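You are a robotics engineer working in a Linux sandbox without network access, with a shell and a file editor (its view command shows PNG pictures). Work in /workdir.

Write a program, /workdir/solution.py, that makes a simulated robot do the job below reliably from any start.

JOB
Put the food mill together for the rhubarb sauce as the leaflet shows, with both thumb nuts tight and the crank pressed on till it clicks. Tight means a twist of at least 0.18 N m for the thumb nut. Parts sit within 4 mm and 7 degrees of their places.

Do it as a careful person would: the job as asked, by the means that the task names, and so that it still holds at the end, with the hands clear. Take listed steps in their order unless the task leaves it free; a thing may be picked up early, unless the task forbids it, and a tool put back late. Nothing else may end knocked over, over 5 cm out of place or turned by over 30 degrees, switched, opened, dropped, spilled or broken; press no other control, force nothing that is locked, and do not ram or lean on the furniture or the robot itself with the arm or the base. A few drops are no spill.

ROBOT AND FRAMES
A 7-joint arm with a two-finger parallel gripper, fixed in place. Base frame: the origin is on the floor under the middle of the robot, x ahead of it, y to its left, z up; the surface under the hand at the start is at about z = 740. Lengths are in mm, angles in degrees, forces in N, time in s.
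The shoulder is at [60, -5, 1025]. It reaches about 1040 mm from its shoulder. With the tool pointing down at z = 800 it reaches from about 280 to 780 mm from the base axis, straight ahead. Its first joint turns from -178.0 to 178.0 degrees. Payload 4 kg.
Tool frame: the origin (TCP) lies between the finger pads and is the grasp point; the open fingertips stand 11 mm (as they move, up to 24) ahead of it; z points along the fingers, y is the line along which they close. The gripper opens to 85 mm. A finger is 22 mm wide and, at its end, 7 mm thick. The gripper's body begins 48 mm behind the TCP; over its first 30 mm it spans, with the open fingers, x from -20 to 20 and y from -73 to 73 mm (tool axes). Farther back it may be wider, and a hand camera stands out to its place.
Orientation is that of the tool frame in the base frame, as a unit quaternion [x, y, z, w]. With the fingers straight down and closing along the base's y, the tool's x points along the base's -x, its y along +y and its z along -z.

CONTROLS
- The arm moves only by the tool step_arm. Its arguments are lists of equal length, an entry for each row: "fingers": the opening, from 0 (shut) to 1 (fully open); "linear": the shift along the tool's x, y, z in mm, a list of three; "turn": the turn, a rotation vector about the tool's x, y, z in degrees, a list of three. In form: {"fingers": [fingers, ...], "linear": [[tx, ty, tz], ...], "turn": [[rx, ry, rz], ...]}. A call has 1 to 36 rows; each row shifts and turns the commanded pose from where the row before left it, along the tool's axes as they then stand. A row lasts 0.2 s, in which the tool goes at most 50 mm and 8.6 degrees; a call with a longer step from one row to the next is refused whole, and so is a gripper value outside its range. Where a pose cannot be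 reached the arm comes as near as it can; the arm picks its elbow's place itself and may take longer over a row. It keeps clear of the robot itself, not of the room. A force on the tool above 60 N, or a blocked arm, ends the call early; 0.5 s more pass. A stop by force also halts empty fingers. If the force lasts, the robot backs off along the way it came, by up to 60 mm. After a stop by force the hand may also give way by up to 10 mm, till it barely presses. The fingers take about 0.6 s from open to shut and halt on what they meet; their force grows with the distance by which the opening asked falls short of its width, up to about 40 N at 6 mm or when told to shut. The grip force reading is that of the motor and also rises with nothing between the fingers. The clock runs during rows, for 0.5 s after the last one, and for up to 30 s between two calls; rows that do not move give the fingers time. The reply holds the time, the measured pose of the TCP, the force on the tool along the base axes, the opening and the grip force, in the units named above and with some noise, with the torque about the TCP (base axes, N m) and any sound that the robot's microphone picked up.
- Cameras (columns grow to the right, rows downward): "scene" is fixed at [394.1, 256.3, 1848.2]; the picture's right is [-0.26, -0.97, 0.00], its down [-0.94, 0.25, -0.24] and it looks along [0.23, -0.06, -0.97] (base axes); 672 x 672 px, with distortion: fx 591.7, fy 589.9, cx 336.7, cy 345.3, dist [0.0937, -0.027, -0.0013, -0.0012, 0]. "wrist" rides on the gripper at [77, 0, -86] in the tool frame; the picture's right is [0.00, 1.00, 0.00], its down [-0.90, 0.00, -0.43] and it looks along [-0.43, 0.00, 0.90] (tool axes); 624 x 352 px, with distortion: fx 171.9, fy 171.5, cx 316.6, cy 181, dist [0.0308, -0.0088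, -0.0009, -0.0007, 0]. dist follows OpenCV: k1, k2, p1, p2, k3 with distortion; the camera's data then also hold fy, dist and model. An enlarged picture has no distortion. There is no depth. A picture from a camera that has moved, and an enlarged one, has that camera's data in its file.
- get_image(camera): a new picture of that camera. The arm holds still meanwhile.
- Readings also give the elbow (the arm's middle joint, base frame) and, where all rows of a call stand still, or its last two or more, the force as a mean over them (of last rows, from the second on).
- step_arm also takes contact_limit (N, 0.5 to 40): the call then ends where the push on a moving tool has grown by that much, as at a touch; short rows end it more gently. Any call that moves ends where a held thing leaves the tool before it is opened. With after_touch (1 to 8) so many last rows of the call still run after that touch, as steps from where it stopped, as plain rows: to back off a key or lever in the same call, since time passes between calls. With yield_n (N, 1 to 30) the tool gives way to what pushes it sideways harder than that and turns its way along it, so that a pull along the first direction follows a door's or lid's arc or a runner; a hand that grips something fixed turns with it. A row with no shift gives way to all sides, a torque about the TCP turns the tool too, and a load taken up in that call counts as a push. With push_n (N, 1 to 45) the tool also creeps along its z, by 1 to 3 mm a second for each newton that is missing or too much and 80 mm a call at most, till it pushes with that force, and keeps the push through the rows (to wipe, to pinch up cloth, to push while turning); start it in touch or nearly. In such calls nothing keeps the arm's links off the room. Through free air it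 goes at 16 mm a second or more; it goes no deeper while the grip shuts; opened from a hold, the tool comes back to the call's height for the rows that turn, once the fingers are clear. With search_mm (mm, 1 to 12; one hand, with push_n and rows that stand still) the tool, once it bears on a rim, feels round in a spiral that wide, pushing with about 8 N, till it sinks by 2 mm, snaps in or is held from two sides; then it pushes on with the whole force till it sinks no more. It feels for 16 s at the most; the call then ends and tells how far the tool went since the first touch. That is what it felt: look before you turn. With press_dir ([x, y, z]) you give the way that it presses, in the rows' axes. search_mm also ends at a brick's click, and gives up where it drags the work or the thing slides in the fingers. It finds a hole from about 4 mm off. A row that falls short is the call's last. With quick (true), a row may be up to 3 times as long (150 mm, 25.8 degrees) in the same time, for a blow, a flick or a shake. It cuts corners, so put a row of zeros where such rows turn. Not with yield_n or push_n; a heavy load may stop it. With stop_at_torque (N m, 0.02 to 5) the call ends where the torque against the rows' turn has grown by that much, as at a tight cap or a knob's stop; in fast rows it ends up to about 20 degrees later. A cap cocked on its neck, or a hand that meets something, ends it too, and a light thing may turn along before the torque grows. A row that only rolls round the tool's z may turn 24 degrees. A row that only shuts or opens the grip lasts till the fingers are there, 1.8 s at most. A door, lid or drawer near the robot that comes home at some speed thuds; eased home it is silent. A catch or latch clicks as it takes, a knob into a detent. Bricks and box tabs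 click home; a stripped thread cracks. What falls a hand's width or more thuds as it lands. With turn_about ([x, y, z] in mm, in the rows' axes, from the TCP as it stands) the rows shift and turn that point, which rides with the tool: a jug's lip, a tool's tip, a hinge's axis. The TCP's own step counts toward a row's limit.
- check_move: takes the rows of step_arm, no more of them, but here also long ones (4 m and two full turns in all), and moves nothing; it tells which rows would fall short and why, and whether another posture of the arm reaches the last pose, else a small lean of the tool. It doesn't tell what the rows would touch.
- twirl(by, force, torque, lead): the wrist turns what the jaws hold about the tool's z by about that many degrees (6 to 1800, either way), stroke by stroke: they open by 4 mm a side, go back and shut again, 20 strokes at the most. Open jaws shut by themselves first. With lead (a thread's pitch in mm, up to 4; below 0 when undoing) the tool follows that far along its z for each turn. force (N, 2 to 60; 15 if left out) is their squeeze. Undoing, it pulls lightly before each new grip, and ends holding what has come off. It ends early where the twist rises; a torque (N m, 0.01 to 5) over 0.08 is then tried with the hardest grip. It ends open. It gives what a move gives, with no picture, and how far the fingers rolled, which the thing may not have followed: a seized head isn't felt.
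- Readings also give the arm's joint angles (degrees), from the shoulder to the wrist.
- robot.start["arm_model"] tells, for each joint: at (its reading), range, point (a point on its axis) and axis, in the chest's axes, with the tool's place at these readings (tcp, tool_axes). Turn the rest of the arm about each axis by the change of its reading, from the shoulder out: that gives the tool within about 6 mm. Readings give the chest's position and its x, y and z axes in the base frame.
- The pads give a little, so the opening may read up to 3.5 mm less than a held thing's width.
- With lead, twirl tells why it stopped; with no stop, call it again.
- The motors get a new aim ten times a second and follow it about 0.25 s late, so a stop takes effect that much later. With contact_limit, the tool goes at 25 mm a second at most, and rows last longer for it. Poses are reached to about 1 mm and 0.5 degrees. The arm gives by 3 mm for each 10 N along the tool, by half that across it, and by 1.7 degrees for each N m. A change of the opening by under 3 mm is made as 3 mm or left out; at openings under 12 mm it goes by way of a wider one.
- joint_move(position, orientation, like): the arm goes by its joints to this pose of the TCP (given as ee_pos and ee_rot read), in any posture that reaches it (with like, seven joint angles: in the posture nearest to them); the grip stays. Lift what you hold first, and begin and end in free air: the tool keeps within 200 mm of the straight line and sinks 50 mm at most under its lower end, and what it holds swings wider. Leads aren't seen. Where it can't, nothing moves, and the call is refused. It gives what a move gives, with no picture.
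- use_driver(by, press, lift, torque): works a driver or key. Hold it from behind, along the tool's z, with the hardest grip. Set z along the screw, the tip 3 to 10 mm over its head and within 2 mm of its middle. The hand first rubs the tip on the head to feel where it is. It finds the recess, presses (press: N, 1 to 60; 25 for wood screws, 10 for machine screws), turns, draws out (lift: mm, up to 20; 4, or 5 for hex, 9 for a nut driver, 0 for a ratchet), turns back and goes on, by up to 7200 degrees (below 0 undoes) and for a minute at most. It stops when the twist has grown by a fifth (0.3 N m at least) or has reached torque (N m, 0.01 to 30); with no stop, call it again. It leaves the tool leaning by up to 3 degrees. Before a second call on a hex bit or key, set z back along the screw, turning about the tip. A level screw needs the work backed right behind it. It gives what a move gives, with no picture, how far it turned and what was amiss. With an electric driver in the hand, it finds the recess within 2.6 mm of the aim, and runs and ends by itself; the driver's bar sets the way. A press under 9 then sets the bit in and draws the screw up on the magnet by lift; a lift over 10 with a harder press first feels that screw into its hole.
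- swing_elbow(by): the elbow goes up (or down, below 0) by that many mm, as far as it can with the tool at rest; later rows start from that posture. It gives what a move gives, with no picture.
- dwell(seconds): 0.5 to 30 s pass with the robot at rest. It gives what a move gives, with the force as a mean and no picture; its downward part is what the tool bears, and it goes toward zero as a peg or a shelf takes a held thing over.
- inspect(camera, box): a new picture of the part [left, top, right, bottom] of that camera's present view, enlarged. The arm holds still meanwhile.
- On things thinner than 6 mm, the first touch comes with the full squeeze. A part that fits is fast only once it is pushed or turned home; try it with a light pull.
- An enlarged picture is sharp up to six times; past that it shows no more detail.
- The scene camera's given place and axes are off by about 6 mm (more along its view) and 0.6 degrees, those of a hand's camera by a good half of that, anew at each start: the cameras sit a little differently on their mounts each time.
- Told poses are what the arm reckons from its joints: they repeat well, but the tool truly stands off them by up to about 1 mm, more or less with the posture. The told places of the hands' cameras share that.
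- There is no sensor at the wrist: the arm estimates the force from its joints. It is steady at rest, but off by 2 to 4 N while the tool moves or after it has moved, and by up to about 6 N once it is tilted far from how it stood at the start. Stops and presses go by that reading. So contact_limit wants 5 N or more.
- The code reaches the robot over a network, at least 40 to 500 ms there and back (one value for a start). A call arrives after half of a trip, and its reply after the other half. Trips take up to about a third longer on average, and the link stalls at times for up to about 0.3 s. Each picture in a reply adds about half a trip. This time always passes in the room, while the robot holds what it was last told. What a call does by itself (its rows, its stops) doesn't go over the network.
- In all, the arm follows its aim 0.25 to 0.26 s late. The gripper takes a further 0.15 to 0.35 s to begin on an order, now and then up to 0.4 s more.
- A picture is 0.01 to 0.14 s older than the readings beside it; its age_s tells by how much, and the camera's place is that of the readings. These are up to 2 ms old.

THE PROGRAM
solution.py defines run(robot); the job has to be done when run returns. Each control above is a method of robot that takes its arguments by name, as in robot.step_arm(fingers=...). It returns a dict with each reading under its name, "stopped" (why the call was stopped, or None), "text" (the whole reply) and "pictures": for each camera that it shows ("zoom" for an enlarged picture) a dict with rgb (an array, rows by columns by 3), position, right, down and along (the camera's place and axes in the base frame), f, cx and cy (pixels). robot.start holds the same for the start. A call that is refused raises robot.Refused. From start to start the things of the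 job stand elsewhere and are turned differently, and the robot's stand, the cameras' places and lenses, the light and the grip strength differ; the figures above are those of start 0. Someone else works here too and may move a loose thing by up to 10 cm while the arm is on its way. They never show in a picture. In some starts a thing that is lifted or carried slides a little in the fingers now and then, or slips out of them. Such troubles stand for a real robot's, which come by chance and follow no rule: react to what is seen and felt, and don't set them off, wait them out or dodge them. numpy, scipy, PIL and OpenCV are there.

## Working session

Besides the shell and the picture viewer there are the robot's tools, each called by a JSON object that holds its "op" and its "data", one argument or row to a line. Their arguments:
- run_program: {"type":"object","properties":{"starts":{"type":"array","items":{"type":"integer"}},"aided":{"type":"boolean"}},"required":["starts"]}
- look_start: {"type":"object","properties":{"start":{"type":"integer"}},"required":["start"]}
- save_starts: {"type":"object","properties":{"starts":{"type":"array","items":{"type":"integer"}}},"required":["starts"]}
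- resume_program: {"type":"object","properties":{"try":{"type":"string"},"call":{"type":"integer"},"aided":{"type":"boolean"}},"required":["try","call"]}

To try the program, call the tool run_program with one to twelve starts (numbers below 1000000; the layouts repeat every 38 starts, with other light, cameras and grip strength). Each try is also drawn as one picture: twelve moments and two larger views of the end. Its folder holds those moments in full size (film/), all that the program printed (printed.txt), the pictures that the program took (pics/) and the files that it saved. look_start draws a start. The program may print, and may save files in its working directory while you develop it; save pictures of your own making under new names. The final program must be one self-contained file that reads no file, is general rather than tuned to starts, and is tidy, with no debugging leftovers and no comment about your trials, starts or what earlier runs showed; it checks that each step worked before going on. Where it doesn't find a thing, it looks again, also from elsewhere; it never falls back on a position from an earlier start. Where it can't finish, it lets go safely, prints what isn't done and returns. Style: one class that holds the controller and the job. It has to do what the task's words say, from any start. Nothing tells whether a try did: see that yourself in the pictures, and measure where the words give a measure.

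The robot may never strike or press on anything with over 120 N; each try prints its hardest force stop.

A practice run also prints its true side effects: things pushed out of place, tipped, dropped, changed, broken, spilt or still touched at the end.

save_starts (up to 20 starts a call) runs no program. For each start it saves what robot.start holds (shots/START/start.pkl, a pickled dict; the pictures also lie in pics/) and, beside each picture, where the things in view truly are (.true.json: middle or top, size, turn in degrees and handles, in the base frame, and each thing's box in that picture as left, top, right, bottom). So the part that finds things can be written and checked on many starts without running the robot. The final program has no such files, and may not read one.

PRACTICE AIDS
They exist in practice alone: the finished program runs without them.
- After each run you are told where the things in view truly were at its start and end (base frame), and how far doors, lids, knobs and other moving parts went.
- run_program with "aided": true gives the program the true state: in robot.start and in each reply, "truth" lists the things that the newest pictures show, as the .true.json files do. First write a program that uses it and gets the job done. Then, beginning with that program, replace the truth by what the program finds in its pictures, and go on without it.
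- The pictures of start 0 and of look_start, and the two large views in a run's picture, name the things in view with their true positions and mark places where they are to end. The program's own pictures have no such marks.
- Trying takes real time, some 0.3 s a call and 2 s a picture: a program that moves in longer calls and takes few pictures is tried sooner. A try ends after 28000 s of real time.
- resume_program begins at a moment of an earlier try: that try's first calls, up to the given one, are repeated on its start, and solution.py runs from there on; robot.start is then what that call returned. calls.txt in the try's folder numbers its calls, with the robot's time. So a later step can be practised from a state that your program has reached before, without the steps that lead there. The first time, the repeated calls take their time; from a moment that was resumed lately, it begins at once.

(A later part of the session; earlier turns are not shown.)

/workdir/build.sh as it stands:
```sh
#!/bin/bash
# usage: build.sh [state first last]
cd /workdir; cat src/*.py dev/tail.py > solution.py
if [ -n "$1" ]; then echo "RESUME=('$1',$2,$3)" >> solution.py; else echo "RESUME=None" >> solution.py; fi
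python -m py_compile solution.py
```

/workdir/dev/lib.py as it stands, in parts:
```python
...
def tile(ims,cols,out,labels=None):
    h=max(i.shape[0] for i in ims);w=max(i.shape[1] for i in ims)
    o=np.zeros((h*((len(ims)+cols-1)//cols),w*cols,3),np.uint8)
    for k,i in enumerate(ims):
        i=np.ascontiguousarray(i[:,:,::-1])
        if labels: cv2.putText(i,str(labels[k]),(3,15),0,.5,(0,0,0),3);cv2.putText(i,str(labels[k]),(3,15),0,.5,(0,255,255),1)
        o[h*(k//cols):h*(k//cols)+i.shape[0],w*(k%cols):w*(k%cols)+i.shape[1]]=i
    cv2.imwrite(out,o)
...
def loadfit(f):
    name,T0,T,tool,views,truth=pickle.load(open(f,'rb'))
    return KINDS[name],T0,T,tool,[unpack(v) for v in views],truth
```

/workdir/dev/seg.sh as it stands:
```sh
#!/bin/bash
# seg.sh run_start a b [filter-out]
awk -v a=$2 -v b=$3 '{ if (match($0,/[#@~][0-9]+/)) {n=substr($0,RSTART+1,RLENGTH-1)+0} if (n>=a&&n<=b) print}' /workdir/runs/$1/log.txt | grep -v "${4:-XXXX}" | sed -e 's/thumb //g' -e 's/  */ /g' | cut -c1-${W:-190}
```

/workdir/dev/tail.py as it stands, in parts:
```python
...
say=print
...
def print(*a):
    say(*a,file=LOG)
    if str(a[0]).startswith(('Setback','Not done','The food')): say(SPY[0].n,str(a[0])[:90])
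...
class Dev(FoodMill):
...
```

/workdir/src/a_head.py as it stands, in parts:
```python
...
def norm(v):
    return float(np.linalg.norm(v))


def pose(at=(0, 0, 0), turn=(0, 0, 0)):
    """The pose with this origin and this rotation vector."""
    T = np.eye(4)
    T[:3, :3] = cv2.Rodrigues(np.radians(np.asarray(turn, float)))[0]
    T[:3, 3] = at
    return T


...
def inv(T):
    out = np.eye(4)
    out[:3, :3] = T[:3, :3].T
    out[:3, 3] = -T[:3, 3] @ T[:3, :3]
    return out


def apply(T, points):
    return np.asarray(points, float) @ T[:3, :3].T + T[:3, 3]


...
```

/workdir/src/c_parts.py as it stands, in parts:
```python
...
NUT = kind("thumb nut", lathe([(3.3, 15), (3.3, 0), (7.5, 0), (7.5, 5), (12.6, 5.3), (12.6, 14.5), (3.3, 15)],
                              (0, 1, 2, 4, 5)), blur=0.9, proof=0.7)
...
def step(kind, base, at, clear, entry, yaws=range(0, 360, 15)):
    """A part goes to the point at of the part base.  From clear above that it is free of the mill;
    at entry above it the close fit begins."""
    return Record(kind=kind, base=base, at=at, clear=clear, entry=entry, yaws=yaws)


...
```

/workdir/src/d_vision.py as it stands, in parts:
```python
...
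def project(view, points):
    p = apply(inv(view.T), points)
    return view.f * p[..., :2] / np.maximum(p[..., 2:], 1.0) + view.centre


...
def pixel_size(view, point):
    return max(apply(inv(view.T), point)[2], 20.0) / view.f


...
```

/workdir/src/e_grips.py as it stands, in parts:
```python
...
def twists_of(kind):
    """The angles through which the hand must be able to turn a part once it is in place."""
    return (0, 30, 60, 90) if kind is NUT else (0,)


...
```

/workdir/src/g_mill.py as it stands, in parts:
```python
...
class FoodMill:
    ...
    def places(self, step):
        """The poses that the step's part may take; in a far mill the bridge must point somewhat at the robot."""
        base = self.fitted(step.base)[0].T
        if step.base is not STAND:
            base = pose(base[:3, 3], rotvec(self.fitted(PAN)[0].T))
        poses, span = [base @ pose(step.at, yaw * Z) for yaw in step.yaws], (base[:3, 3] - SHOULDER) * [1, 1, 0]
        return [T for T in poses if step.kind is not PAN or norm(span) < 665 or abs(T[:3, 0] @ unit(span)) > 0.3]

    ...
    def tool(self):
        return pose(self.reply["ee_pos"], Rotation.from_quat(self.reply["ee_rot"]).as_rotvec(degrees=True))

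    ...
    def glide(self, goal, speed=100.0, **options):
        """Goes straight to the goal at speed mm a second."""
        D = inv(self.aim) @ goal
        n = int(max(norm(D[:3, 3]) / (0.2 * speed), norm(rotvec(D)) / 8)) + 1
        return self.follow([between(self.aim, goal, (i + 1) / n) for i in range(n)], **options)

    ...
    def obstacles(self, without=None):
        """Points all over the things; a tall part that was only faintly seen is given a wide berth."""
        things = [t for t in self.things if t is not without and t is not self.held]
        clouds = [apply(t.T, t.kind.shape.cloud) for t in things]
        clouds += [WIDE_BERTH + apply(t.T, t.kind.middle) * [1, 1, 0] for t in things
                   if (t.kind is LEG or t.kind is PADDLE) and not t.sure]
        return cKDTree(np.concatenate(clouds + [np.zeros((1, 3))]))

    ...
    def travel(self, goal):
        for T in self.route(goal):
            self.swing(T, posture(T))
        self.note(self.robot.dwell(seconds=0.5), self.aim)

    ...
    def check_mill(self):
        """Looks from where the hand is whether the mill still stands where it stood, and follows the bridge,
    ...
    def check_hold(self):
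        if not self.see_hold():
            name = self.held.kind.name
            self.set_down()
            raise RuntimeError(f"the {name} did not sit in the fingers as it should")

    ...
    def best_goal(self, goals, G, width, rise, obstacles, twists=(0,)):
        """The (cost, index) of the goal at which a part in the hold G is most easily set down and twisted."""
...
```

```bash
cd /workdir && W=200 dev/seg.sh 020_start52 785 950 "swing\|set_fingers\|twist"
```

```text
@787 mill bridge share 0.84 at [582.1 254.5 885. ] tilt 0.0 yaw -5.3 moved [0.3 0.2] err [ 0.1 -0.5 -1. ] ttilt 0 tyaw 175
@788 hold crank share 0.66 at [604.9 250.8 955.7] tilt 3.2 yaw -6.4 moved [1. 3.2] err [ 1.9 -1.2 0.7] ttilt 1 tyaw -6
 in hand vs plan [ 1.11 0.02 -2.22 0.1 -3.6 1.3 ] pitch 0 bite 7 lean 4
 #789 insert t1565 p[581.1,254.3,958.7] F[1.4,-0.1,-1.0] w21.6 g39.6 q[28,39,0,66,2,72,-52]
 #790 insert t1566 p[580.4,253.8,950.1] F[2.2,-0.6,-1.7] w21.6 g39.8 q[28,39,0,68,2,71,-52] cont=8
 #791 insert t1570 p[580.9,253.8,939.3] F[2.1,1.4,0.3] w21.6 g39.9 q[28,40,1,69,3,69,-52] cont=7 stopped in row 15: the force on the tool changed by as much as was ask
 #792 insert t1571 p[580.9,254.9,940.4] F[0.9,0.6,-1.4] w21.6 g40.1 q[28,40,1,68,3,70,-52]
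 #793 insert t1573 p[581.6,254.4,938.6] F[0.6,0.8,6.2] w21.6 g39.6 q[28,40,1,69,3,69,-52] cont=8
 #794 insert t1574 p[581.2,254.4,939.7] F[0.9,0.6,-1.4] w21.6 g39.9 q[28,40,1,68,3,70,-52]
 #795 insert t1576 p[582.7,254.7,939.0] F[0.6,-0.2,1.3] w21.6 g39.8 q[28,40,1,68,3,70,-52] cont=8 stopped in row 6: the force on the tool changed by as much as was aske
 #796 insert t1578 p[578.6,254.3,940.6] F[0.7,0.2,-0.2] w21.6 g40.2 q[28,40,0,69,2,70,-52]
 #797 insert t1579 p[579.8,254.1,938.6] F[0.8,0.3,7.4] w21.6 g39.9 q[28,39,1,70,3,68,-52] cont=8
 #798 insert t1580 p[579.7,255.2,940.2] F[0.9,0.1,0.3] w21.6 g40.1 q[28,40,0,69,2,70,-52]
 #799 insert t1582 p[581.0,255.4,938.7] F[1.6,-0.7,6.3] w21.6 g39.9 q[28,40,1,69,3,69,-52] cont=8
 #800 insert t1584 p[578.3,253.4,940.2] F[2.0,0.1,-1.5] w21.6 g39.8 q[28,40,0,69,2,69,-52]
 #801 insert t1586 p[579.5,253.1,939.1] F[3.1,0.6,0.0] w21.6 g39.9 q[28,40,1,69,3,69,-52] cont=8 stopped in row 6: the force on the tool changed by as much as was aske
 #802 insert t1587 p[579.7,255.4,940.7] F[1.9,0.7,-2.1] w21.6 g39.6 q[28,40,1,68,2,70,-52]
 #803 insert t1589 p[580.7,255.3,939.1] F[1.9,0.5,5.1] w21.6 g40.2 q[28,40,1,69,2,69,-52] cont=8
 #804 insert t1590 p[580.2,254.1,940.7] F[1.2,0.8,-3.0] w21.6 g39.8 q[28,40,1,68,2,70,-52]
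 #805 insert t1592 p[581.1,253.3,939.4] F[0.3,1.1,-0.7] w21.6 g39.9 q[28,40,1,68,2,70,-52] cont=8 stopped in row 7: the force on the tool changed by as much as was aske
 #806 insert t1593 p[582.3,254.8,940.6] F[0.5,-0.1,-1.5] w21.6 g40.0 q[28,40,1,68,2,70,-52]
 #807 insert t1595 p[583.2,254.4,938.5] F[1.4,-0.4,5.9] w21.6 g39.9 q[28,40,1,68,2,70,-52] cont=8
 #808 insert t1596 p[577.5,254.4,940.3] F[1.5,0.1,-0.5] w21.6 g40.3 q[28,40,1,69,2,70,-52]
 #809 insert t1599 p[578.6,254.4,939.4] F[1.4,0.4,-0.3] w21.6 g40.1 q[28,40,1,69,2,69,-52] cont=8 stopped in row 6: the force on the tool changed by as much as was aske
 #810 insert t1600 p[581.5,256.1,940.4] F[0.9,-0.1,-1.9] w21.6 g39.1 q[28,40,1,68,2,70,-52]
 #811 insert t1602 p[582.1,255.6,938.9] F[0.8,0.2,0.1] w21.6 g39.9 q[28,40,1,68,2,69,-52] cont=8 stopped in row 7: the force on the tool changed by as much as was aske
 #812 insert t1604 p[578.7,253.2,940.4] F[1.4,-0.1,-1.3] w21.6 g39.7 q[28,40,1,68,2,70,-52]
 #813 insert t1605 p[579.4,252.9,938.9] F[2.3,0.6,5.0] w21.6 g39.4 q[28,40,1,69,2,69,-52] cont=8
 #814 insert t1606 p[579.0,256.7,940.1] F[1.5,-1.2,-1.1] w21.6 g39.6 q[28,40,1,68,2,70,-52]
 #815 insert t1608 p[580.1,257.0,938.9] F[1.7,-1.8,5.8] w21.6 g40.0 q[28,40,1,68,2,70,-52] cont=8
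 #816 insert t1609 p[580.9,253.6,940.0] F[1.1,-0.3,-1.2] w21.6 g39.5 q[28,40,1,68,2,70,-52]
 #817 insert t1612 p[581.0,253.4,939.3] F[1.1,-0.7,0.3] w21.6 g39.7 q[28,40,1,69,2,70,-52] cont=8 stopped in row 6: the force on the tool changed by as much as was aske
Setback: the crank did not go in
 #818 rise t1613 p[581.5,252.9,970.5] F[1.0,0.0,-2.4] w21.6 g39.4 q[28,39,1,65,2,75,-51]
== begin 11 crank call 818 rt 2863 cpu 227
 ~822 truth new nut [655.0, 249.0, 897.0] -163.0 0
@828 measure bridge share 0.68 at [580.1 255.6 885. ] tilt 0.0 yaw 174.0 moved [2.3 0.7] err [-0.9 0.6 -1. ] ttilt 0 tyaw 174
@828 measure paddle share 0.87 at [580.4 255.5 876.7] tilt 0.0 yaw 174.1 moved [1. 0.2] err [-0.6 0.5 -0.3] ttilt 0 tyaw -6
@838 mill bridge share 0.81 at [580.3 254.8 885. ] tilt 0.0 yaw -5.4 moved [0.8 0.5] err [-0.7 -0.2 -1. ] ttilt 0 tyaw 174
@839 hold crank share 0.69 at [558.7 257.9 956.6] tilt 1.0 yaw 173.5 moved [0.5 1.1] err [-0.3 0.9 2.6] ttilt 2 tyaw 175
 in hand vs plan [ 1.14 0.04 -3.03 0.07 -4.56 1.73] pitch 0 bite 7 lean 4
 #840 insert t1650 p[582.6,253.9,957.6] F[0.7,-2.5,1.0] w21.6 g39.7 q[22,44,-3,58,-2,81,132]
 #841 insert t1651 p[582.5,254.0,949.7] F[1.2,-2.4,0.6] w21.6 g39.3 q[22,44,-3,59,-1,80,132] cont=8
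 #842 insert t1655 p[583.1,254.1,938.8] F[0.7,-2.6,7.5] w21.6 g39.8 q[22,44,-3,60,-1,78,132] cont=7
 #843 insert t1656 p[582.8,253.8,940.5] F[1.5,-2.0,-1.7] w21.6 g39.6 q[22,44,-3,60,-1,79,132]
 #844 insert t1658 p[582.8,254.2,938.7] F[1.4,-1.7,1.0] w21.6 g39.3 q[22,44,-4,60,-1,79,132] cont=8 stopped in row 7: the force on the tool changed by as much as was aske
 #845 insert t1659 p[583.4,253.4,940.5] F[1.0,-2.0,-2.1] w21.6 g40.2 q[22,44,-4,61,-1,78,132]
 #846 insert t1662 p[584.0,253.7,939.0] F[0.8,-1.5,-0.6] w21.6 g40.1 q[22,44,-4,60,-1,78,132] cont=8 stopped in row 7: the force on the tool changed by as much as was aske
 #847 insert t1662 p[581.1,253.1,940.3] F[1.8,0.1,-1.9] w21.6 g40.0 q[22,44,-4,61,-1,78,132]
 #848 insert t1665 p[581.4,254.0,939.0] F[1.2,-0.8,-0.7] w21.6 g39.6 q[22,44,-4,61,0,78,132] cont=8 stopped in row 7: the force on the tool changed by as much as was aske
 #849 insert t1666 p[582.6,253.7,941.0] F[2.2,-1.2,-3.0] w21.6 g40.1 q[22,44,-4,61,-1,78,131]
 #850 insert t1668 p[582.8,254.0,938.9] F[1.0,-0.4,-1.1] w21.6 g39.6 q[22,44,-4,60,-1,78,131] cont=8 stopped in row 7: the force on the tool changed by as much as was aske
 #851 insert t1669 p[581.7,253.8,940.6] F[1.7,-0.1,-2.5] w21.6 g39.7 q[22,44,-4,61,-1,78,131]
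 #852 insert t1671 p[582.1,253.3,939.1] F[1.8,-0.3,-0.1] w21.6 g39.6 q[22,44,-4,61,-1,78,131] cont=8 stopped in row 7: the force on the tool changed by as much as was aske
 #853 insert t1672 p[581.6,254.4,940.8] F[2.0,0.3,-2.2] w21.6 g40.1 q[22,44,-4,61,-1,78,131]
 #854 insert t1674 p[582.0,254.6,939.0] F[1.7,-1.4,-0.2] w21.6 g39.6 q[22,44,-4,61,-1,78,131] cont=8 stopped in row 7: the force on the tool changed by as much as was aske
 #855 insert t1676 p[582.4,253.2,941.0] F[0.8,-0.7,-1.3] w21.6 g39.9 q[22,44,-4,61,0,78,131]
 #856 insert t1678 p[582.4,253.7,938.9] F[-0.1,-1.4,1.2] w21.6 g39.8 q[22,44,-4,60,0,78,131] cont=8 stopped in row 7: the force on the tool changed by as much as was aske
 #857 insert t1679 p[584.9,253.0,940.6] F[1.1,-1.8,-1.3] w21.6 g40.1 q[22,44,-5,60,0,79,132]
 #858 insert t1681 p[584.5,253.5,939.2] F[-0.1,-1.3,0.3] w21.6 g40.0 q[22,45,-5,60,0,79,132] cont=8 stopped in row 7: the force on the tool changed by as much as was aske
 #859 insert t1682 p[580.5,252.9,940.7] F[0.7,-1.5,-0.5] w21.6 g39.5 q[22,44,-5,61,0,78,131]
 #860 insert t1684 p[581.4,254.0,938.8] F[1.5,-0.5,0.6] w21.6 g39.6 q[22,44,-5,61,0,78,131] cont=8 stopped in row 7: the force on the tool changed by as much as was aske
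 #861 insert t1686 p[582.8,255.4,941.4] F[1.0,-1.4,-1.1] w21.6 g39.0 q[22,44,-5,60,0,79,131]
 #862 insert t1689 p[583.1,254.9,939.0] F[1.1,-0.6,1.6] w21.6 g39.8 q[22,44,-5,60,0,79,131] cont=8 stopped in row 7: the force on the tool changed by as much as was aske
 #863 insert t1690 p[581.2,252.4,939.3] F[0.9,-1.7,1.3] w21.6 g39.6 q[21,44,-5,62,0,77,131]
 #864 insert t1693 p[581.5,252.9,938.9] F[0.3,-1.4,1.8] w21.6 g39.9 q[21,44,-5,61,0,78,131] cont=8 stopped in row 7: the force on the tool changed by as much as was aske
 #865 insert t1694 p[580.6,255.5,940.2] F[1.0,-0.7,-1.1] w21.6 g40.3 q[22,44,-5,61,0,78,130]
 #866 insert t1696 p[581.6,255.4,938.7] F[0.1,0.1,0.4] w21.6 g39.8 q[22,44,-5,61,0,78,130] cont=8 stopped in row 7: the force on the tool changed by as much as was aske
 #867 insert t1697 p[582.7,251.7,940.4] F[0.0,-0.1,-1.4] w21.6 g39.8 q[21,44,-6,60,0,79,131]
 #868 insert t1699 p[583.1,252.4,938.9] F[1.0,-0.1,1.1] w21.6 g39.9 q[21,45,-6,60,0,79,131] cont=8 stopped in row 7: the force on the tool changed by as much as was aske
Setback: the crank did not go in
 #869 rise t1701 p[582.6,251.8,970.5] F[1.3,-1.9,-1.4] w21.6 g39.8 q[21,43,-6,56,0,83,131]
== begin 11 crank call 869 rt 3085 cpu 234
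@879 hold crank share 0.65 at [ 549.8 -103.9 798.1] tilt 0.3 yaw 0.8 moved [0.9 1. ] err [ 0.8 -0.9 2.1] ttilt 1 tyaw 2
 in hand vs plan [ 1.09 0. -2.24 0. -3.52 0.16] pitch 0 bite 7 lean 4
 #880 set_down t1723 p[526.5,-103.9,777.4] F[1.1,-0.6,-0.8] w21.6 g40.0 q[-12,41,1,104,0,32,-8] cont=7
 #881 set_down t1725 p[526.8,-103.6,775.5] F[0.3,-0.7,1.8] w21.6 g40.3 q[-12,41,1,104,0,31,-7] cont=7 stopped in row 5: the force on the tool changed by as much as was aske
 #883 rise t1728 p[526.6,-104.1,807.6] F[2.0,-0.4,-1.4] w33.9 g0.0 q[-12,38,1,103,0,36,-8]
 ~887 truth new mill crank [549.0, -103.0, 764.0] 1.0 0
@892 measure bridge share 0.67 at [581.7 255.3 885. ] tilt 0.0 yaw 174.3 moved [1.4 0.3] err [-0.3 0.3 -1. ] ttilt 0 tyaw 174
@892 measure paddle share 0.79 at [582.2 256. 876.7] tilt 0.0 yaw 174.8 moved [0.8 0.5] err [ 0.2 -0. -1.3] ttilt 1 tyaw -5
@899 measure crank share 0.69 at [ 548.5 -103.3 763.9] tilt 2.0 yaw 1.1 moved [4.3 2.2] err [-0.5 -0.3 -0.1] ttilt 0 tyaw 1
 #904 reach_for t1765 p[526.2,-104.0,773.7] F[1.3,-1.4,0.2] w33.9 g0.1 q[-15,43,-1,101,-2,36,36] cont=9
@905 pre crank share 0.72 at [ 548.8 -103.3 763.9] tilt 2.0 yaw 1.1 moved [0.3 0. ] err [-0.2 -0.3 -0.1] ttilt 0 tyaw 1
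 #906 rise t1768 p[525.9,-103.8,806.0] F[-0.2,-2.0,-2.2] w21.6 g39.8 q[-15,39,-1,100,-2,40,36]
@907 hold crank share 0.72 at [ 548.7 -102.6 794.7] tilt 2.8 yaw 1.8 moved [1.6 4.3] err [-0.3 0.4 -0.3] ttilt 4 tyaw 1
 in hand vs plan [ 0.4 -0.01 -0.18 0.07 -4.38 -0.69] pitch 0 bite 7 lean 2
@914 mill bridge share 0.84 at [581.8 255. 885. ] tilt 0.0 yaw -5.9 moved [0.3 0.2] err [-0.2 0. -1. ] ttilt 0 tyaw 174
@915 hold crank share 0.73 at [604.2 253.6 957.1] tilt 0.6 yaw -5.3 moved [0.5 0.6] err [0.2 0.6 0.1] ttilt 2 tyaw -7
 in hand vs plan [ 0.4 -0.02 -0.83 0.1 -4.86 -1.03] pitch 0 bite 7 lean 4
 #916 insert t1782 p[581.1,255.2,960.2] F[-0.7,-1.3,-1.1] w21.6 g39.7 q[27,37,0,70,1,69,-14]
 #917 insert t1784 p[580.3,255.0,951.8] F[-1.0,-1.5,-1.4] w21.6 g39.1 q[27,38,0,71,1,67,-14] cont=8
 #918 insert t1787 p[581.5,255.6,938.7] F[-0.4,-1.9,4.6] w21.6 g39.8 q[27,38,0,72,1,65,-14] cont=7
 #920 rise t1791 p[581.1,255.1,967.5] F[1.2,-0.1,-0.1] w33.9 g0.1 q[27,37,0,69,1,70,-14]
 ~923 truth new mill crank [605.0, 253.0, 929.0] -7.0 0
@926 measure crank share 0.79 at [604.3 252.9 928.8] tilt 2.3 yaw -6.6 moved [1.2 2.4] err [-0.7 -0.1 -0.2] ttilt 0 tyaw -7
 #930 press t1809 p[581.9,255.2,956.1] F[2.0,-1.0,0.4] w0.0 g32.1 q[26,40,1,66,-2,73,-31] cont=8
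 #931 press t1810 p[582.2,255.1,954.8] F[1.6,-0.6,0.1] w0.0 g32.0 q[26,40,1,66,-2,72,-31]
 #932 press t1811 p[582.2,255.2,953.4] F[1.8,-0.5,1.0] w0.0 g31.7 q[26,40,1,66,-2,72,-31]
 #933 press t1812 p[582.5,255.4,953.3] F[1.4,-0.8,4.1] w0.0 g32.4 q[26,40,1,66,-2,72,-31]
 #934 press t1812 p[582.6,255.5,953.2] F[1.1,-1.1,7.2] w0.0 g31.6 q[26,40,1,66,-2,72,-31]
 #935 press t1813 p[582.7,255.6,953.3] F[1.1,-0.9,8.4] w0.0 g32.7 q[26,40,1,66,-2,72,-31]
 #936 press t1814 p[583.2,255.2,953.2] F[0.2,-0.6,10.7] w0.0 g31.8 q[26,40,1,67,-2,72,-31]
 #937 press t1815 p[583.6,255.6,952.9] F[-0.4,-0.9,12.8] w0.0 g32.2 q[26,40,1,67,-2,72,-31]
 #938 press t1816 p[583.1,255.1,952.0] F[-0.3,-0.9,14.8] w0.0 g31.8 q[26,40,1,67,-2,71,-31] heard: snap
 #939 rise t1817 p[582.4,255.0,973.7] F[2.3,-0.7,-1.0] w0.0 g31.4 q[26,39,1,64,-2,75,-31]
@945 measure crank share 0.80 at [604.9 253.6 928.6] tilt 0.9 yaw -6.6 moved [1.3 1.1] err [-0.1 0.6 0.6] ttilt 0 tyaw -7
The food mill is put together.
```

```bash
cd /workdir && python - <<'EOF'
import re,glob,numpy as np
for f in sorted(glob.glob('runs/018_start*/log.txt')+glob.glob('runs/020_start*/log.txt')):
    L=open(f).read().split('\n')
    for i,l in enumerate(L):
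        if 'in hand vs plan' in l:
            v=np.array(re.search(r'\[(.*)\]',l)[1].split(),float)
            k=re.search(r'hold (.*) share (\S+)',L[i-1])
            if k and (np.abs(v[:3]).max()>2.3 or np.abs(v[3:]).max()>6): print(f[5:16],L[i-1].split()[0],k[1],k[2],v,l[l.index('pitch'):],re.search(r'err.*\]',L[i-1])[0] if 'err' in L[i-1] else '')
EOF
```

```text
018_start38 @436 bridge 0.78 [-0.37 -0.02  2.32  0.11  3.49 -0.17] pitch 10 bite 7 lean 8 err [-0.5  0.1 -2.3]
018_start38 @482 thumb nut 0.86 [ 0.46 -0.02 -2.4  -0.01 -0.18 -0.97] pitch -125 bite 1 lean 35 err [ 0.5 -1.   0.9]
018_start39 @93 bowl 0.81 [-0.5   0.83  2.35 -1.37 -0.76  0.02] pitch 0 bite 11 lean 12 err [-0.2 -0.1 -0.1]
018_start40 @507 bridge 0.81 [ 0.49 -0.02  4.11  0.06  1.2  -0.08] pitch 15 bite 7 lean 16 err [ 0.6  0.6 -4.2]
018_start45 @271 pan 0.68 [ 0.01 -0.55  2.33 -2.58  0.71  0.11] pitch 0 bite 14 lean 25 err [ 1.1 -0.7 -2.6]
018_start47 @387 paddle 0.88 [-0.5  -0.01  4.45  0.31  0.24 -0.01] pitch 0 bite 12 lean 0 err [-0.   0.3  0.4]
018_start48 @349 sieve disc 0.82 [ 0.05  0.05  5.39 -0.21  0.03  0.1 ] pitch 0 bite 9 lean 0 err [-0.3  1.1 -1.1]
018_start48 @392 paddle 0.87 [-0.1   0.01  4.45  0.06  0.05 -0.39] pitch 5 bite 12 lean 5 err [-0.3  0.1  0.4]
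018_start49 @265 pan 0.70 [-0.06  0.99  3.07 -0.15  0.39 -1.01] pitch 0 bite 14 lean 24 err [-0.3  1.1 -1.5]
020_start38 @843 crank 0.76 [ 0.55  0.01 -0.66 -0.02 -8.31  0.27] pitch 5 bite 7 lean 3 err [ 3.7 -0.5  4.6]
020_start38 @851 crank 0.68 [ 0.53  0.   -1.12 -0.01 -7.13  0.45] pitch 5 bite 7 lean 13 err [2.4 1.  5.7]
020_start45 @140 leg 0.47 [-0.28 -0.03  1.12  0.15  7.66 -0.34] pitch 0 bite 12 lean 0 err [ 4.  -0.8 12.7]
020_start45 @1008 crank 0.86 [-0.51 -0.12  4.32  0.4   0.76  1.32] pitch 95 bite 7 lean 3 err [-0.2 -1.1 -1.9]
020_start49 @265 pan 0.68 [ 0.74  0.68  3.08 -0.23  0.75 -1.58] pitch 0 bite 14 lean 24 err [-0.6  1.  -1.7]
020_start49 @378 spring 0.61 [-0.1  -0.05  2.72  0.23  0.2  -0.27] pitch 0 bite 8 lean 0 err [-0.2 -0.2 -2.1]
020_start50 @269 pan 0.64 [ 0.23 -0.57  3.54 -0.23 -1.01 -0.05] pitch 0 bite 14 lean 25 err [ 1.7  0.  -0.7]
020_start50 @798 crank 0.74 [-0.29  0.06  2.44 -0.28 -6.28 -1.06] pitch 40 bite 3 lean 43 err [ 0.5 -0.4 -1. ]
020_start51 @97 bowl 0.82 [-0.59  0.08  2.94 -1.01 -0.97 -0.31] pitch 0 bite 11 lean 12 err [-3.1 -0.5 -2.1]
020_start51 @106 bowl 0.88 [-0.58  0.04  3.04 -1.19 -0.73 -0.17] pitch 0 bite 11 lean 13 err [-1.9 -1.2 -2.1]
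020_start51 @774 crank 0.80 [ 0.12 -0.04  1.94  0.25 -6.83 -0.53] pitch 70 bite 7 lean 74 err [ 0.5 -0.2 -0.9]
020_start52 @839 crank 0.69 [ 1.14  0.04 -3.03  0.07 -4.56  1.73] pitch 0 bite 7 lean 4 err [-0.3  0.9  2.6]
020_start53 @770 crank 0.77 [ 2.75  0.03  1.32 -0.05  1.73  0.49] pitch 30 bite 7 lean 42 err [0.4 1.2 1.6]
020_start53 @784 crank 0.81 [ 2.67 -0.01  0.61 -0.03 -1.72 -0.42] pitch 30 bite 7 lean 28 err [0.9 0.6 4.1]
020_start55 @139 leg 0.82 [-0.27  0.03 11.8  -0.16  0.62 -0.1 ] pitch 0 bite 12 lean 0 err [-0.3  0.4  0.2]
020_start55 @146 leg 0.82 [-0.3  -0.03 11.75  0.06  0.51 -0.11] pitch 0 bite 12 lean 1 err [-0.9  0.4  0.4]
020_start55 @289 leg 0.71 [-0.68 -0.01  9.58  0.1   9.11  0.22] pitch 5 bite 12 lean 13 err [-3.5 -4.  -1.2]
020_start55 @296 leg 0.81 [ 0.11 -0.06  9.4   0.36 13.82 -0.37] pitch 5 bite 12 lean 4 err [ 0.7  0.  -2. ]
020_start56 @100 bowl 0.88 [ 0.49  1.5   2.84 -2.15 -0.89 -0.89] pitch 0 bite 11 lean 13 err [-0.5 -0.5 -0.2]
020_start57 @99 bowl 0.91 [ 0.06  1.12  2.43 -0.96 -0.31 -0.19] pitch 0 bite 11 lean 12 err [ 0.2  0.3 -0.5]
```

```bash
cd /workdir && W=200 dev/seg.sh 020_start44 150 190 "swing\|set_fingers\|twist"; echo; W=200 dev/seg.sh 020_start45 136 230 "swing\|set_fingers\|twist"; echo;  W=200 dev/seg.sh 020_start38 775 805 "swing\|set_fingers\|twist"
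```

```text
 ~151 truth new mill leg [556.0, 169.0, 794.0] -155.0 0
@154 measure leg share 0.97 at [556.1 168. 794.2] tilt 0.1 yaw 21.7 moved [0.8 0.1] err [ 0.1 -1. 0.2] ttilt 0 tyaw -155
== begin 2 leg call 154 rt 681 cpu 86
@160 measure stand share 0.84 at [582.7 103.4 754.4] tilt 0.0 yaw 23.0 moved [0.3 0. ] err [-0.3 -0.6 -0.6] ttilt 0 tyaw -97
@166 measure leg share 0.92 at [531.2 277.8 790.3] tilt 0.9 yaw 5.7 moved [0.4 0.9] err [ 0.2 -1.2 0.3] ttilt 0 tyaw 94
Setback: no way to take hold of the leg
 #167 rise t327 p[546.9,249.9,950.1] F[1.7,1.6,0.5] w26.5 g0.0 q[24,27,-4,91,1,47,138]
== begin 2 leg call 167 rt 1104 cpu 218
@173 measure stand share 0.83 at [582.7 103.5 754.5] tilt 0.0 yaw 23.0 moved [0.1 0. ] err [-0.3 -0.5 -0.5] ttilt 0 tyaw -97
@179 measure leg share 0.90 at [481.6 274.2 790.1] tilt 0.9 yaw 7.7 moved [0.3 0.9] err [ 0.6 -0.8 0.1] ttilt 0 tyaw 94
 #184 reach_for t357 p[481.9,274.3,831.1] F[1.6,1.5,2.2] w26.5 g0.2 q[33,39,0,92,0,48,-25] cont=9
@185 pre leg share 0.91 at [481.4 274.6 790.1] tilt 0.0 yaw -82.3 moved [0.4 0. ] err [ 0.4 -0.4 0.1] ttilt 0 tyaw 94
 #186 rise t360 p[481.6,274.5,864.6] F[0.6,0.9,0.5] w14.0 g30.4 q[33,36,0,90,0,53,-25]
@187 hold leg share 0.77 at [481.2 274.5 823.4] tilt 0.2 yaw -82.3 moved [0.2 0.2] err [ 0.2 -0.5 0.4] ttilt 1 tyaw 94
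 in hand vs plan [-0.48 -0. -0.49 0.18 -0.31 0.26] pitch 0 bite 12 lean 0

 #137 reach_for t254 p[489.8,329.7,831.5] F[0.4,2.0,-0.8] w26.9 g0.0 q[38,44,0,83,0,53,-36] cont=9
@138 pre leg share 0.91 at [489.5 329.5 789.7] tilt 0.0 yaw -88.7 moved [0.8 0. ] err [ 0.5 -0.5 -0.3] ttilt 0 tyaw 87
 #139 rise t257 p[489.6,330.1,864.3] F[0.9,2.2,-1.5] w13.7 g28.6 q[38,41,0,81,0,58,-36]
@140 hold leg share 0.47 at [493. 330.2 821.7] tilt 7.7 yaw -88.5 moved [3.8 7.7] err [ 4. -0.8 12.7] ttilt 1 tyaw 81
 in hand vs plan [-0.28 -0.03 1.12 0.15 7.66 -0.34] pitch 0 bite 12 lean 0
Setback: stopped in row 5: the held thing left the tool; the commanded pose is now the measured one
 #142 rise t261 p[492.1,303.3,897.7] F[1.1,0.6,-1.6] w0.0 g23.6 q[33,37,-6,82,6,61,-15]
 ~148 truth new mill leg [513.0, 349.0, 755.0] 14.0 90
@162 survey stand 0.84 [526 145] t0; leaflet 0.93 [826 101] t1; board 0.79 [ 601 -123] t0; board 0.66 [607 422] t0; pan 0.82 [704 495] t0; disc 0.75 [ 525 -244] t3; bridge 0.91 [ 720 -121] t0; paddle 
== begin 1 leg call 162 rt 693 cpu 116
@169 measure stand share 0.88 at [526.3 145.7 753.7] tilt 0.0 yaw 28.6 moved [0.4 0. ] err [ 0.3 -0.3 -1.3] ttilt 0 tyaw 29
@175 measure leg share 0.90 at [538.7 326.1 789.5] tilt 1.0 yaw 4.1 moved [1.3 1.1] err [-0.3 -0.9 -0.5] ttilt 0 tyaw 87
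Setback: no way to take hold of the leg
 #176 rise t350 p[504.8,382.6,946.2] F[0.2,0.8,-2.7] w0.0 g22.8 q[40,42,0,63,0,75,-52]
== begin 1 leg call 176 rt 1119 cpu 238
@182 measure stand share 0.88 at [526.3 145.9 753.5] tilt 0.0 yaw 28.6 moved [0.2 0. ] err [ 0.3 -0.1 -1.5] ttilt 0 tyaw 29
@188 measure leg share 0.89 at [589.3 324.3 789. ] tilt 0.7 yaw 0.0 moved [2.1 0.8] err [ 0.3 0.3 -1. ] ttilt 0 tyaw 87
 #193 reach_for t373 p[588.8,323.5,830.8] F[0.1,0.9,-0.1] w26.9 g0.1 q[31,53,0,62,0,64,-32] cont=9
@194 pre leg share 0.91 at [588.9 323.7 789. ] tilt 0.0 yaw -90.0 moved [0.7 0. ] err [-0.1 -0.3 -1. ] ttilt 0 tyaw 87
 #195 rise t376 p[589.2,323.5,871.0] F[-1.2,0.1,-1.6] w14.1 g29.0 q[31,51,0,60,0,70,-31]
@196 hold leg share 0.80 at [589.4 323.5 828.4] tilt 0.2 yaw -89.4 moved [0.8 0.2] err [ 0.4 -0.5 -1.6] ttilt 0 tyaw 87
 in hand vs plan [ 0.1 -0.04 0.89 0.23 0.21 -0.23] pitch 0 bite 12 lean 0
@203 mill stand share 0.85 at [527. 145.3 753.5] tilt 0.0 yaw 28.9 moved [0.9 0.3] err [ 1. -0.7 -1.5] ttilt 0 tyaw 29
@204 hold leg share 0.85 at [492.9 207.3 829.1] tilt 0.2 yaw 28.8 moved [0.8 0.3] err [ 0.9 -0.7 -1.9] ttilt 0 tyaw -155
 in hand vs plan [ 0.1 -0.02 0.13 0.06 0.01 -0.22] pitch 0 bite 12 lean 0
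 #205 insert t390 p[492.6,207.1,864.5] F[0.5,2.1,-1.6] w14.1 g29.1 q[26,34,0,95,0,50,93]
 #206 insert t391 p[492.7,207.2,857.0] F[-0.9,1.2,-0.7] w14.1 g28.4 q[26,35,0,96,0,49,93] cont=8
 #207 insert t396 p[492.9,207.1,834.8] F[0.3,0.6,0.6] w14.1 g29.0 q[25,37,0,97,0,46,93] cont=7
 #209 rise t400 p[492.7,207.2,882.2] F[-0.1,0.2,-1.3] w26.5 g0.1 q[25,32,-1,94,1,53,93]
 ~212 truth new mill leg [493.0, 208.0, 794.0] -155.0 0
@215 measure leg share 0.94 at [493.6 207.1 793.2] tilt 0.3 yaw 27.7 moved [0.9 0.3] err [ 0.6 -0.9 -0.8] ttilt 0 tyaw -155
== begin 2 leg call 215 rt 1175 cpu 242
@221 measure stand share 0.82 at [526.5 145.4 753.8] tilt 0.0 yaw 28.7 moved [0.5 0. ] err [ 0.5 -0.6 -1.2] ttilt 0 tyaw 29
@229 measure leg share 0.77 at [514.8 348.6 753.4] tilt 90.3 yaw -0.4 moved [4.5 4.9] err [ 1.8 -0.4 -1.6] ttilt 90 tyaw 14

@776 measure bridge share 0.78 at [735.1 163.3 885.7] tilt 0.0 yaw -151.6 moved [1.4 0.1] err [ 1.1 0.3 -0.3] ttilt 0 tyaw 29
@776 measure paddle share 0.90 at [733.8 163.5 877.9] tilt 0.0 yaw -152.7 moved [0.7 0.8] err [ 0.8 0.5 -0.1] ttilt 0 tyaw -152
@783 measure crank share 0.81 at [ 532.7 -276. 757. ] tilt 1.2 yaw -179.3 moved [1.2 1.2] err [ 0.7 0. -0. ] ttilt 0 tyaw -179
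 ~787 truth new mill crank [573.0, -321.0, 757.0] -164.0 0
@787 take crank share 0.06 at [ 533.4 -277.4 757. ] tilt 0.0 yaw -179.3 moved [1.6 0. ] err [-39.6 43.6 -0. ] ttilt 0 tyaw -164
Setback: the crank is no longer where it was
 #788 rise t1701 p[510.6,-276.5,858.4] F[-1.9,0.6,-4.6] w34.1 g0.0 q[-31,40,1,85,-1,55,-97]
== begin 11 crank call 788 rt 2980 cpu 327
@797 measure bridge share 0.78 at [734.8 163.3 885.7] tilt 0.0 yaw -151.6 moved [0.3 0. ] err [ 0.8 0.3 -0.3] ttilt 0 tyaw 29
@797 measure paddle share 0.92 at [733.7 163.6 877.9] tilt 0.0 yaw -152.6 moved [0.2 0. ] err [ 0.7 0.6 -0.1] ttilt 0 tyaw -152
@804 measure crank share 0.28 at [ 545.3 -273. 749.1] tilt 88.0 yaw 1.2 moved [17.5 74.8] err [-27.7 48. -7.9] ttilt 0 tyaw -164
```

```bash
cd /workdir && grep "== begin" runs/020_start45/log.txt | sed -n '12,16p'; cat > dev/exp4.py <<'EOF'

def nut_truth(s):
    s.robot.inspect(camera='wrist',box=[200,100,420,300])
    c=apply(s.tool@s.in_hand,NUT.middle); t=min((t for t in s.robot.truth if 'nut' in t['name']),key=lambda t:norm(c-t['centre']))
    return t['centre'],t['tilt']
def _insert(s,step):
    kind,grip=step.kind,s.held.grip
    index=s.best_goal(s.places(step),grip.G,grip.width,step.clear+18,s.obstacles(),twists_of(kind))[1]
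    over=lambda h: s.places(step)[index]@pose(h*Z)@inv(s.in_hand)
    off=lambda: ((s.tool@s.in_hand-s.places(step)[index])[:3,3]@(s.tool[:3,:3]*[1,1,-1])).round(1)
    s.travel(over(22)); s.check_mill(); s.check_hold(); s.glide(over(5),20)
    EXP(s,over,off)
    raise SystemExit
Dev.insert=_insert
_run=run
def run(robot):
    try: _run(robot)
    except SystemExit: pass
EOF
cat > /tmp/x1.py <<'EOF'
def EXP(s,over,off):
    for d in ((0,0),(0,1),(0,-1),(0,1.6),(0,-1.6),(0,2.2),(0,-2.2),(1,0),(-1,0),(1.6,0),(-1.6,0),(2.2,0),(-2.2,0)):
        P=lambda h: over(h)@pose([*d,0])
        s.glide(P(4),10); out=[]
        for h in (2,1,0,-1):
            s.glide(P(h),5); out.append(f"{off()} {s.reply['contact_force'][2]}")
        say(d,*out,nut_truth(s))
        s.glide(P(4),10)
EOF
```

```text
== begin 7 spring call 532 rt 2042 cpu 389
== begin 8 bridge call 574 rt 2127 cpu 401
== begin 9 thumb nut call 614 rt 2211 cpu 407
== begin 9 thumb nut call 667 rt 2330 cpu 419
== begin 10 thumb nut call 829 rt 2881 cpu 438
```

```bash
cd /workdir && ./build.sh 020_start45/state_614.pkl 9 10 && cat dev/exp4.py /tmp/x1.py >> solution.py
```

```text
(no output)
```

{"op": "resume_program", "data": {
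  "try": "020_start45",
  "call": 614,
  "aided": true
}}

```text
start 45: the program ran to its end; ended at 1205 s after 121 calls; force stops 0; side effects: mill nut1 is still touched; picture: runs/021_start45/film.png
truly, at the start (base frame, mm): mill stand middle [526.0, 146.0, 755.0], turned 29.0 degrees; mill leg middle [489.0, 330.0, 790.0], turned 87.0 degrees; mill leg middle [539.0, 327.0, 790.0], turned 87.0 degrees; mill leg middle [589.0, 324.0, 790.0], turned 87.0 degrees; sauce bowl middle [505.0, 497.0, 771.0], turned -112.0 degrees; mill pan middle [695.0, 492.0, 784.0], turned 120.0 degrees; sieve disc middle [526.0, -245.0, 759.0], turned 32.0 degrees; mill paddle middle [483.0, -31.0, 794.0], turned -95.0 degrees; mill spring middle [551.0, -161.0, 759.0], turned 85.0 degrees; mill bridge middle [720.0, -120.0, 759.0], turned -90.0 degrees; thumb nut middle [448.0, -116.0, 755.0], turned -17.0 degrees; thumb nut middle [631.0, -164.0, 756.0], turned 87.0 degrees; mill crank middle [743.0, 18.0, 755.0], turned 136.0 degrees; mill parts board middle [600.0, -120.0, 750.0], turned -90.0 degrees
truly, at the end (base frame, mm): mill stand middle [526.0, 146.0, 755.0], turned 29.0 degrees; mill leg middle [596.0, 145.0, 794.0], turned 112.0 degrees; mill leg middle [492.0, 208.0, 794.0], turned -154.0 degrees; sauce bowl middle [527.0, 146.0, 775.0], turned -44.0 degrees; mill pan middle [522.0, 154.0, 861.0], turned 29.0 degrees; sieve disc middle [526.0, 145.0, 840.0], turned 144.0 degrees; mill paddle middle [526.0, 145.0, 877.0], turned -148.0 degrees; mill spring middle [525.0, 144.0, 871.0], turned -141.0 degrees; mill bridge middle [526.0, 146.0, 886.0], turned -151.0 degrees; thumb nut middle [448.0, -116.0, 756.0], turned -17.0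 degrees; thumb nut middle [596.0, 175.0, 906.0], turned -175.0 degrees; mill crank middle [743.0, 18.0, 755.0], turned 136.0 degrees; mill pan board middle [604.0, 424.0, 751.0], turned -93.0 degrees; food mill leaflet middle [924.0, 105.0, 873.0], turned -89.0 degrees; mill parts board middle [600.0, -120.0, 750.0], turned -90.0 degrees
(0, 0) [0.1 0.1 2.5] 0.1 [ 0.1 -0.   1.5] 0.5 [0.3 0.6 1.1] 1.6 [ 0.3  0.3 -1.3] 0.0 ([593.0, 183.0, 902.0], 1)
(0, 1) [0.1 0.9 2.4] -0.7 [0.1 1.2 1.1] -0.4 [0.1 1.2 1.1] 1.6 [0.1 1.4 1. ] 3.5 ([594.0, 183.0, 904.0], 1)
(0, -1) [-0.5 -0.7  2.1] 0.7 [-0.6 -0.9  0.6] -0.2 [-0.5 -0.8  0.5] 0.8 [-0.5 -0.8  0.5] 3.1 ([592.0, 182.0, 903.0], 0)
(0, 1.6) [0.4 1.5 2.2] 1.0 [0.3 1.3 1.5] 1.4 [0.3 1.3 1.4] 3.0 [0.3 1.5 1.4] 5.0 ([594.0, 184.0, 904.0], 0)
(0, -1.6) [-0.7 -1.3  2.3] -1.1 [-0.6 -1.4  1.2] -0.7 [-0.3 -1.5  0.5] 0.0 [-0.3 -1.5  0.5] 1.8 ([592.0, 182.0, 903.0], 0)
(0, 2.2) [-0.2  2.1  2.2] 0.6 [-0.1  2.2  1.5] 0.6 [-0.1  2.3  1.4] 2.7 [-0.1  2.5  1.4] 4.4 ([595.0, 184.0, 904.0], 0)
(0, -2.2) [-0.5 -2.3  2.2] -0.3 [ 0.1 -2.1  1.2] -1.4 [ 0.1 -1.8  1.1] 0.7 [ 0.2 -1.7  1. ] 3.0 ([594.0, 177.0, 904.0], 0)
(1, 0) [0.6 0.4 2.2] -0.1 [0.7 0.4 1.8] 1.8 [0.7 0.8 1.7] 3.8 [0.7 0.4 2. ] 5.3 ([595.0, 178.0, 904.0], 0)
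(-1, 0) [-0.7 -0.3  1.9] -0.1 [-0.6 -0.2  1.7] 1.4 [-0.6  0.1  1.6] 2.9 [-0.6  0.1  1.6] 2.7 ([596.0, 177.0, 904.0], 0)
(1.6, 0) [1.7 0.1 2.3] -2.5 [1.7 0.1 1.9] -0.6 [1.8 0.2 1.8] 0.5 [1.5 0.2 1.8] 3.5 ([595.0, 179.0, 904.0], 0)
(-1.6, 0) [-1.9 -0.4  1.9] -1.3 [-1.9 -0.2  1.9] 0.8 [-1.9 -0.1  1.8] 3.0 [-1.9  0.5  1.7] 4.1 ([597.0, 176.0, 904.0], 0)
(2.2, 0) [ 1.8 -0.1  2.1] -0.3 [1.8 0.  1.8] 1.4 [1.8 0.4 1.7] 3.7 [1.8 0.4 1.7] 3.7 ([595.0, 179.0, 904.0], 0)
(-2.2, 0) [-2.4 -0.1  2.2] -0.1 [-2.4  0.1  2.1] 1.4 [-2.5  0.3  2. ] 3.7 [-2.5  0.5  1.8] 4.8 ([597.0, 176.0, 904.0], 0)
```

```bash
cd /workdir && grep -n "EXP" runs/021_start45/log.txt | sed -n '1,7p;34,46p' | cut -c1-150; ls runs/021_start45/pics | grep png | tail -14 | tr '\n' ' '; python - <<'EOF'
exec(open('/workdir/dev/lib.py').read())
f=sorted(glob.glob('runs/021_start45/pics/*.png'))[-13:]
ims=[cv2.imread(x)[:,:,::-1] for x in f[:8]]
tile([cv2.resize(i,None,fx=400/max(i.shape),fy=400/max(i.shape)) for i in ims],4,'t.png')
EOF
```

```text
26:  #645 EXP t1127 p[592.8,181.8,926.7] F[1.4,1.4,-0.4] w25.6 g28.8 q[17,40,-2,71,1,69,99]
27:  #646 EXP t1128 p[592.9,181.8,925.2] F[1.1,2.0,0.1] w25.6 g28.7 q[17,40,-2,71,1,69,99]
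28:  #647 EXP t1129 p[592.8,181.8,924.2] F[1.2,0.6,0.5] w25.6 g28.5 q[17,40,-2,71,2,68,99]
29:  #648 EXP t1130 p[593.3,182.2,923.9] F[1.0,1.4,1.6] w25.6 g28.8 q[17,40,-2,71,1,68,99]
30:  #649 EXP t1130 p[593.1,182.1,921.4] F[2.0,2.3,0.0] w25.6 g28.3 q[17,40,-2,72,1,68,99]
36:  #651 EXP t1132 p[593.1,181.6,927.0] F[-0.2,1.1,-1.9] w25.6 g29.4 q[17,40,-2,71,2,69,99]
37:  #652 EXP t1132 p[593.5,182.2,926.8] F[-0.8,0.7,-0.9] w25.6 g28.9 q[17,40,-2,71,2,69,99]
64:  #683 EXP t1160 p[595.0,182.7,924.2] F[-0.2,0.8,2.7] w25.6 g29.1 q[17,40,-3,71,2,69,99]
65:  #684 EXP t1160 p[595.1,182.8,924.2] F[-0.5,0.6,4.4] w25.6 g29.0 q[17,40,-3,71,2,69,99]
66:  #686 EXP t1162 p[594.7,182.6,927.4] F[-0.4,0.7,-0.6] w25.6 g28.2 q[17,40,-3,71,2,69,99]
67:  #687 EXP t1163 p[591.0,180.3,927.5] F[0.1,1.4,-1.0] w25.6 g29.1 q[17,39,-3,72,2,69,99]
68:  #688 EXP t1164 p[591.2,180.1,924.9] F[-0.9,0.5,-0.3] w25.2 g28.7 q[17,40,-3,72,2,68,99]
69:  #689 EXP t1165 p[591.1,180.8,923.9] F[0.0,0.2,-1.4] w23.9 g29.3 q[17,40,-3,72,2,68,99]
70:  #690 EXP t1166 p[591.3,181.0,923.8] F[0.3,0.5,0.7] w23.9 g28.3 q[17,40,-3,72,2,68,99]
71:  #691 EXP t1167 p[591.3,181.2,923.7] F[0.0,0.5,3.0] w23.9 g29.0 q[17,40,-3,72,2,68,99]
72:  #693 EXP t1168 p[591.3,180.2,926.8] F[-0.9,1.7,-0.3] w23.9 g29.0 q[17,39,-3,72,2,68,99]
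73:  #694 EXP t1169 p[592.1,182.8,927.0] F[-0.1,1.5,-1.3] w23.9 g29.0 q[17,40,-3,71,2,69,98]
74:  #695 EXP t1170 p[593.1,182.4,924.9] F[-0.3,2.3,-0.1] w23.9 g28.7 q[17,40,-3,71,2,69,99]
75:  #696 EXP t1171 p[593.1,182.5,924.5] F[-0.2,1.7,1.8] w23.9 g29.1 q[17,40,-3,71,2,69,99]
76:  #697 EXP t1172 p[593.3,182.7,924.4] F[0.1,2.2,3.8] w23.9 g29.1 q[17,40,-3,71,2,69,99]
691_zoom.png 699_zoom.png 706_zoom.png 713_zoom.png 720_zoom.png 727_zoom.png 734_zoom.png 741_zoom.png 748_zoom.png 755_zoom.png 762_zoom.png 770_zoom.png 777_zoom.png 784_zoom.png 
```

View /workdir/t.png

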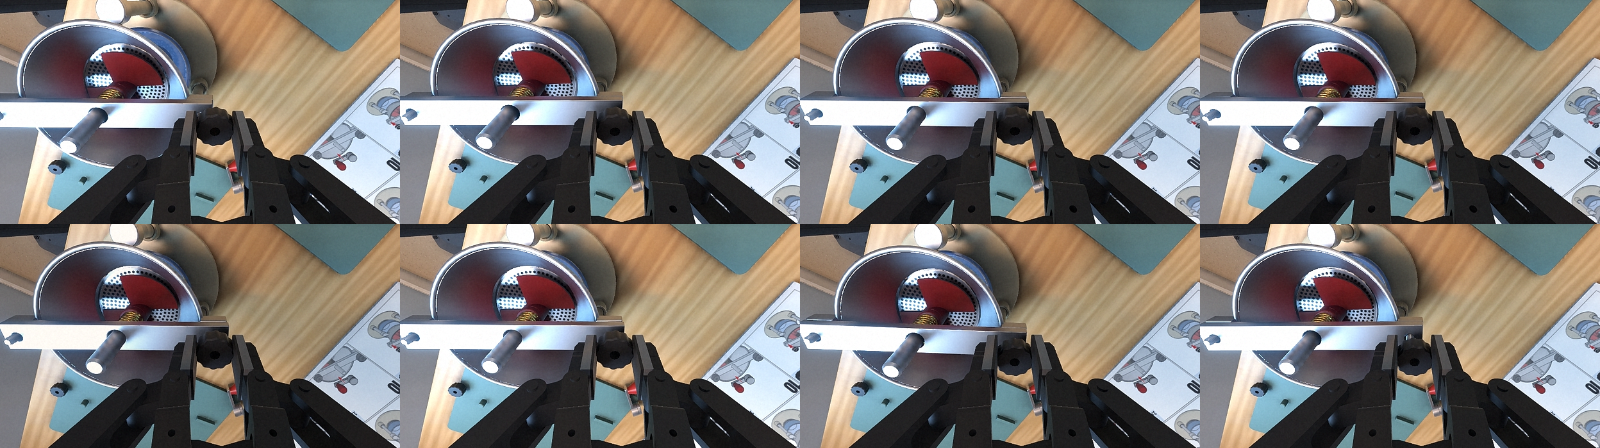

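```bash
cd /workdir && python - <<'EOF'
exec(open('/workdir/dev/lib.py').read())
f=sorted(glob.glob('runs/021_start45/pics/*.png'))[-13:]
ims=[]
for x in (f[0],f[5],f[6],f[7]):
    i=cv2.imread(x)[:,:,::-1]; h,w=i.shape[:2]; i=i[int(.42*h):int(.78*h),int(.43*w):int(.64*w)]; ims.append((255*(i/255.)**.45).astype(np.uint8))
for x in sorted(glob.glob('runs/021_start45/v/*_measure.pkl')+glob.glob('runs/021_start45/v/*_hold.pkl'))+['runs/020_start45/v/0643_hold.pkl']:
    k,T0,T,tool,views,tr=loadfit(x)
    if k is NUT:
        v=views[0]; p=project(v,apply(T,NUT.middle)).astype(int); r=int(20/pixel_size(v,T[:3,3])); ims.append((255*(v.rgb[max(p[1]-r,0):p[1]+r,p[0]-r:p[0]+r]/255.)**.45).astype(np.uint8))
tile([cv2.resize(i,None,fx=380/max(i.shape),fy=380/max(i.shape),interpolation=cv2.INTER_CUBIC) for i in ims],4,'t.png')
EOF
python - <<'EOF'
import re,glob,collections
c=collections.Counter()
for f in sorted(glob.glob('/workdir/runs/018_start*/log.txt')+glob.glob('/workdir/runs/020_start*/log.txt')):
    L=open(f).read().split('\n'); on=False; ws=[]
    for i,l in enumerate(L):
        if 'pre thumb nut' in l: on=True; ws=[re.search(r' w(\S+)',L[i-1])[1]]
        elif on and (m:=re.search(r'#\d+ (\w+) .* w(\S+) g',l)):
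            if m[1]=='set_fingers': on=False; print(f[14:25],*ws,end=' | ')
            elif abs(float(m[2])-float(ws[-1].split(':')[-1]))>.25: ws.append(m[1]+':'+m[2])
    print()
EOF
```

```text
018_start38 24.0 | 018_start38 24.9 | 018_start38 23.5 | 018_start38 24.0 rise:23.5 swing:24.9 set_down:24.0 | 
018_start39 24.4 swing:0.0 | 018_start39 24.4 insert:24.1 | 018_start39 23.7 | 
018_start40 24.8 | 018_start40 25.1 twist:24.8 | 
018_start43 24.0 insert:24.3 | 018_start43 23.7 | 

018_start45 24.4 rise:23.9 insert:23.5 | 018_start45 25.2 insert:24.4 | 
018_start46 25.2 | 018_start46 25.2 insert:24.0 twist:23.6 | 
018_start47 23.8 | 018_start47 25.2 swing:24.8 insert:24.1 | 
018_start48 25.6 | 018_start48 24.8 insert:24.0 | 
018_start49 25.7 | 
020_start38 25.3 insert:23.5 | 020_start38 24.0 swing:23.5 | 020_start38 24.0 insert:23.5 | 
020_start44 23.9 | 020_start44 23.7 | 
020_start45 25.2 | 020_start45 25.2 | 020_start45 25.6 swing:25.2 swing:24.8 insert:23.9 | 
020_start49 25.7 | 020_start49 25.7 | 
020_start50 24.1 | 020_start50 24.8 insert:23.5 | 
020_start51 25.2 rise:24.8 insert:24.5 catch_thread:24.1 | 020_start51 25.5 insert:23.5 | 
020_start52 23.7 | 020_start52 24.3 insert:24.0 twist:23.7 | 
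020_start53 25.2 | 020_start53 23.6 | 020_start53 25.2 insert:24.0 | 
020_start54 25.6 twist:25.2 | 020_start54 25.2 insert:24.4 | 
020_start55 25.6 swing:25.2 | 020_start55 23.6 | 
020_start56 24.8 swing:24.0 twist:23.6 | 020_start56 23.6 | 
020_start57 25.2 | 020_start57 24.9 twist:24.3 | 
```

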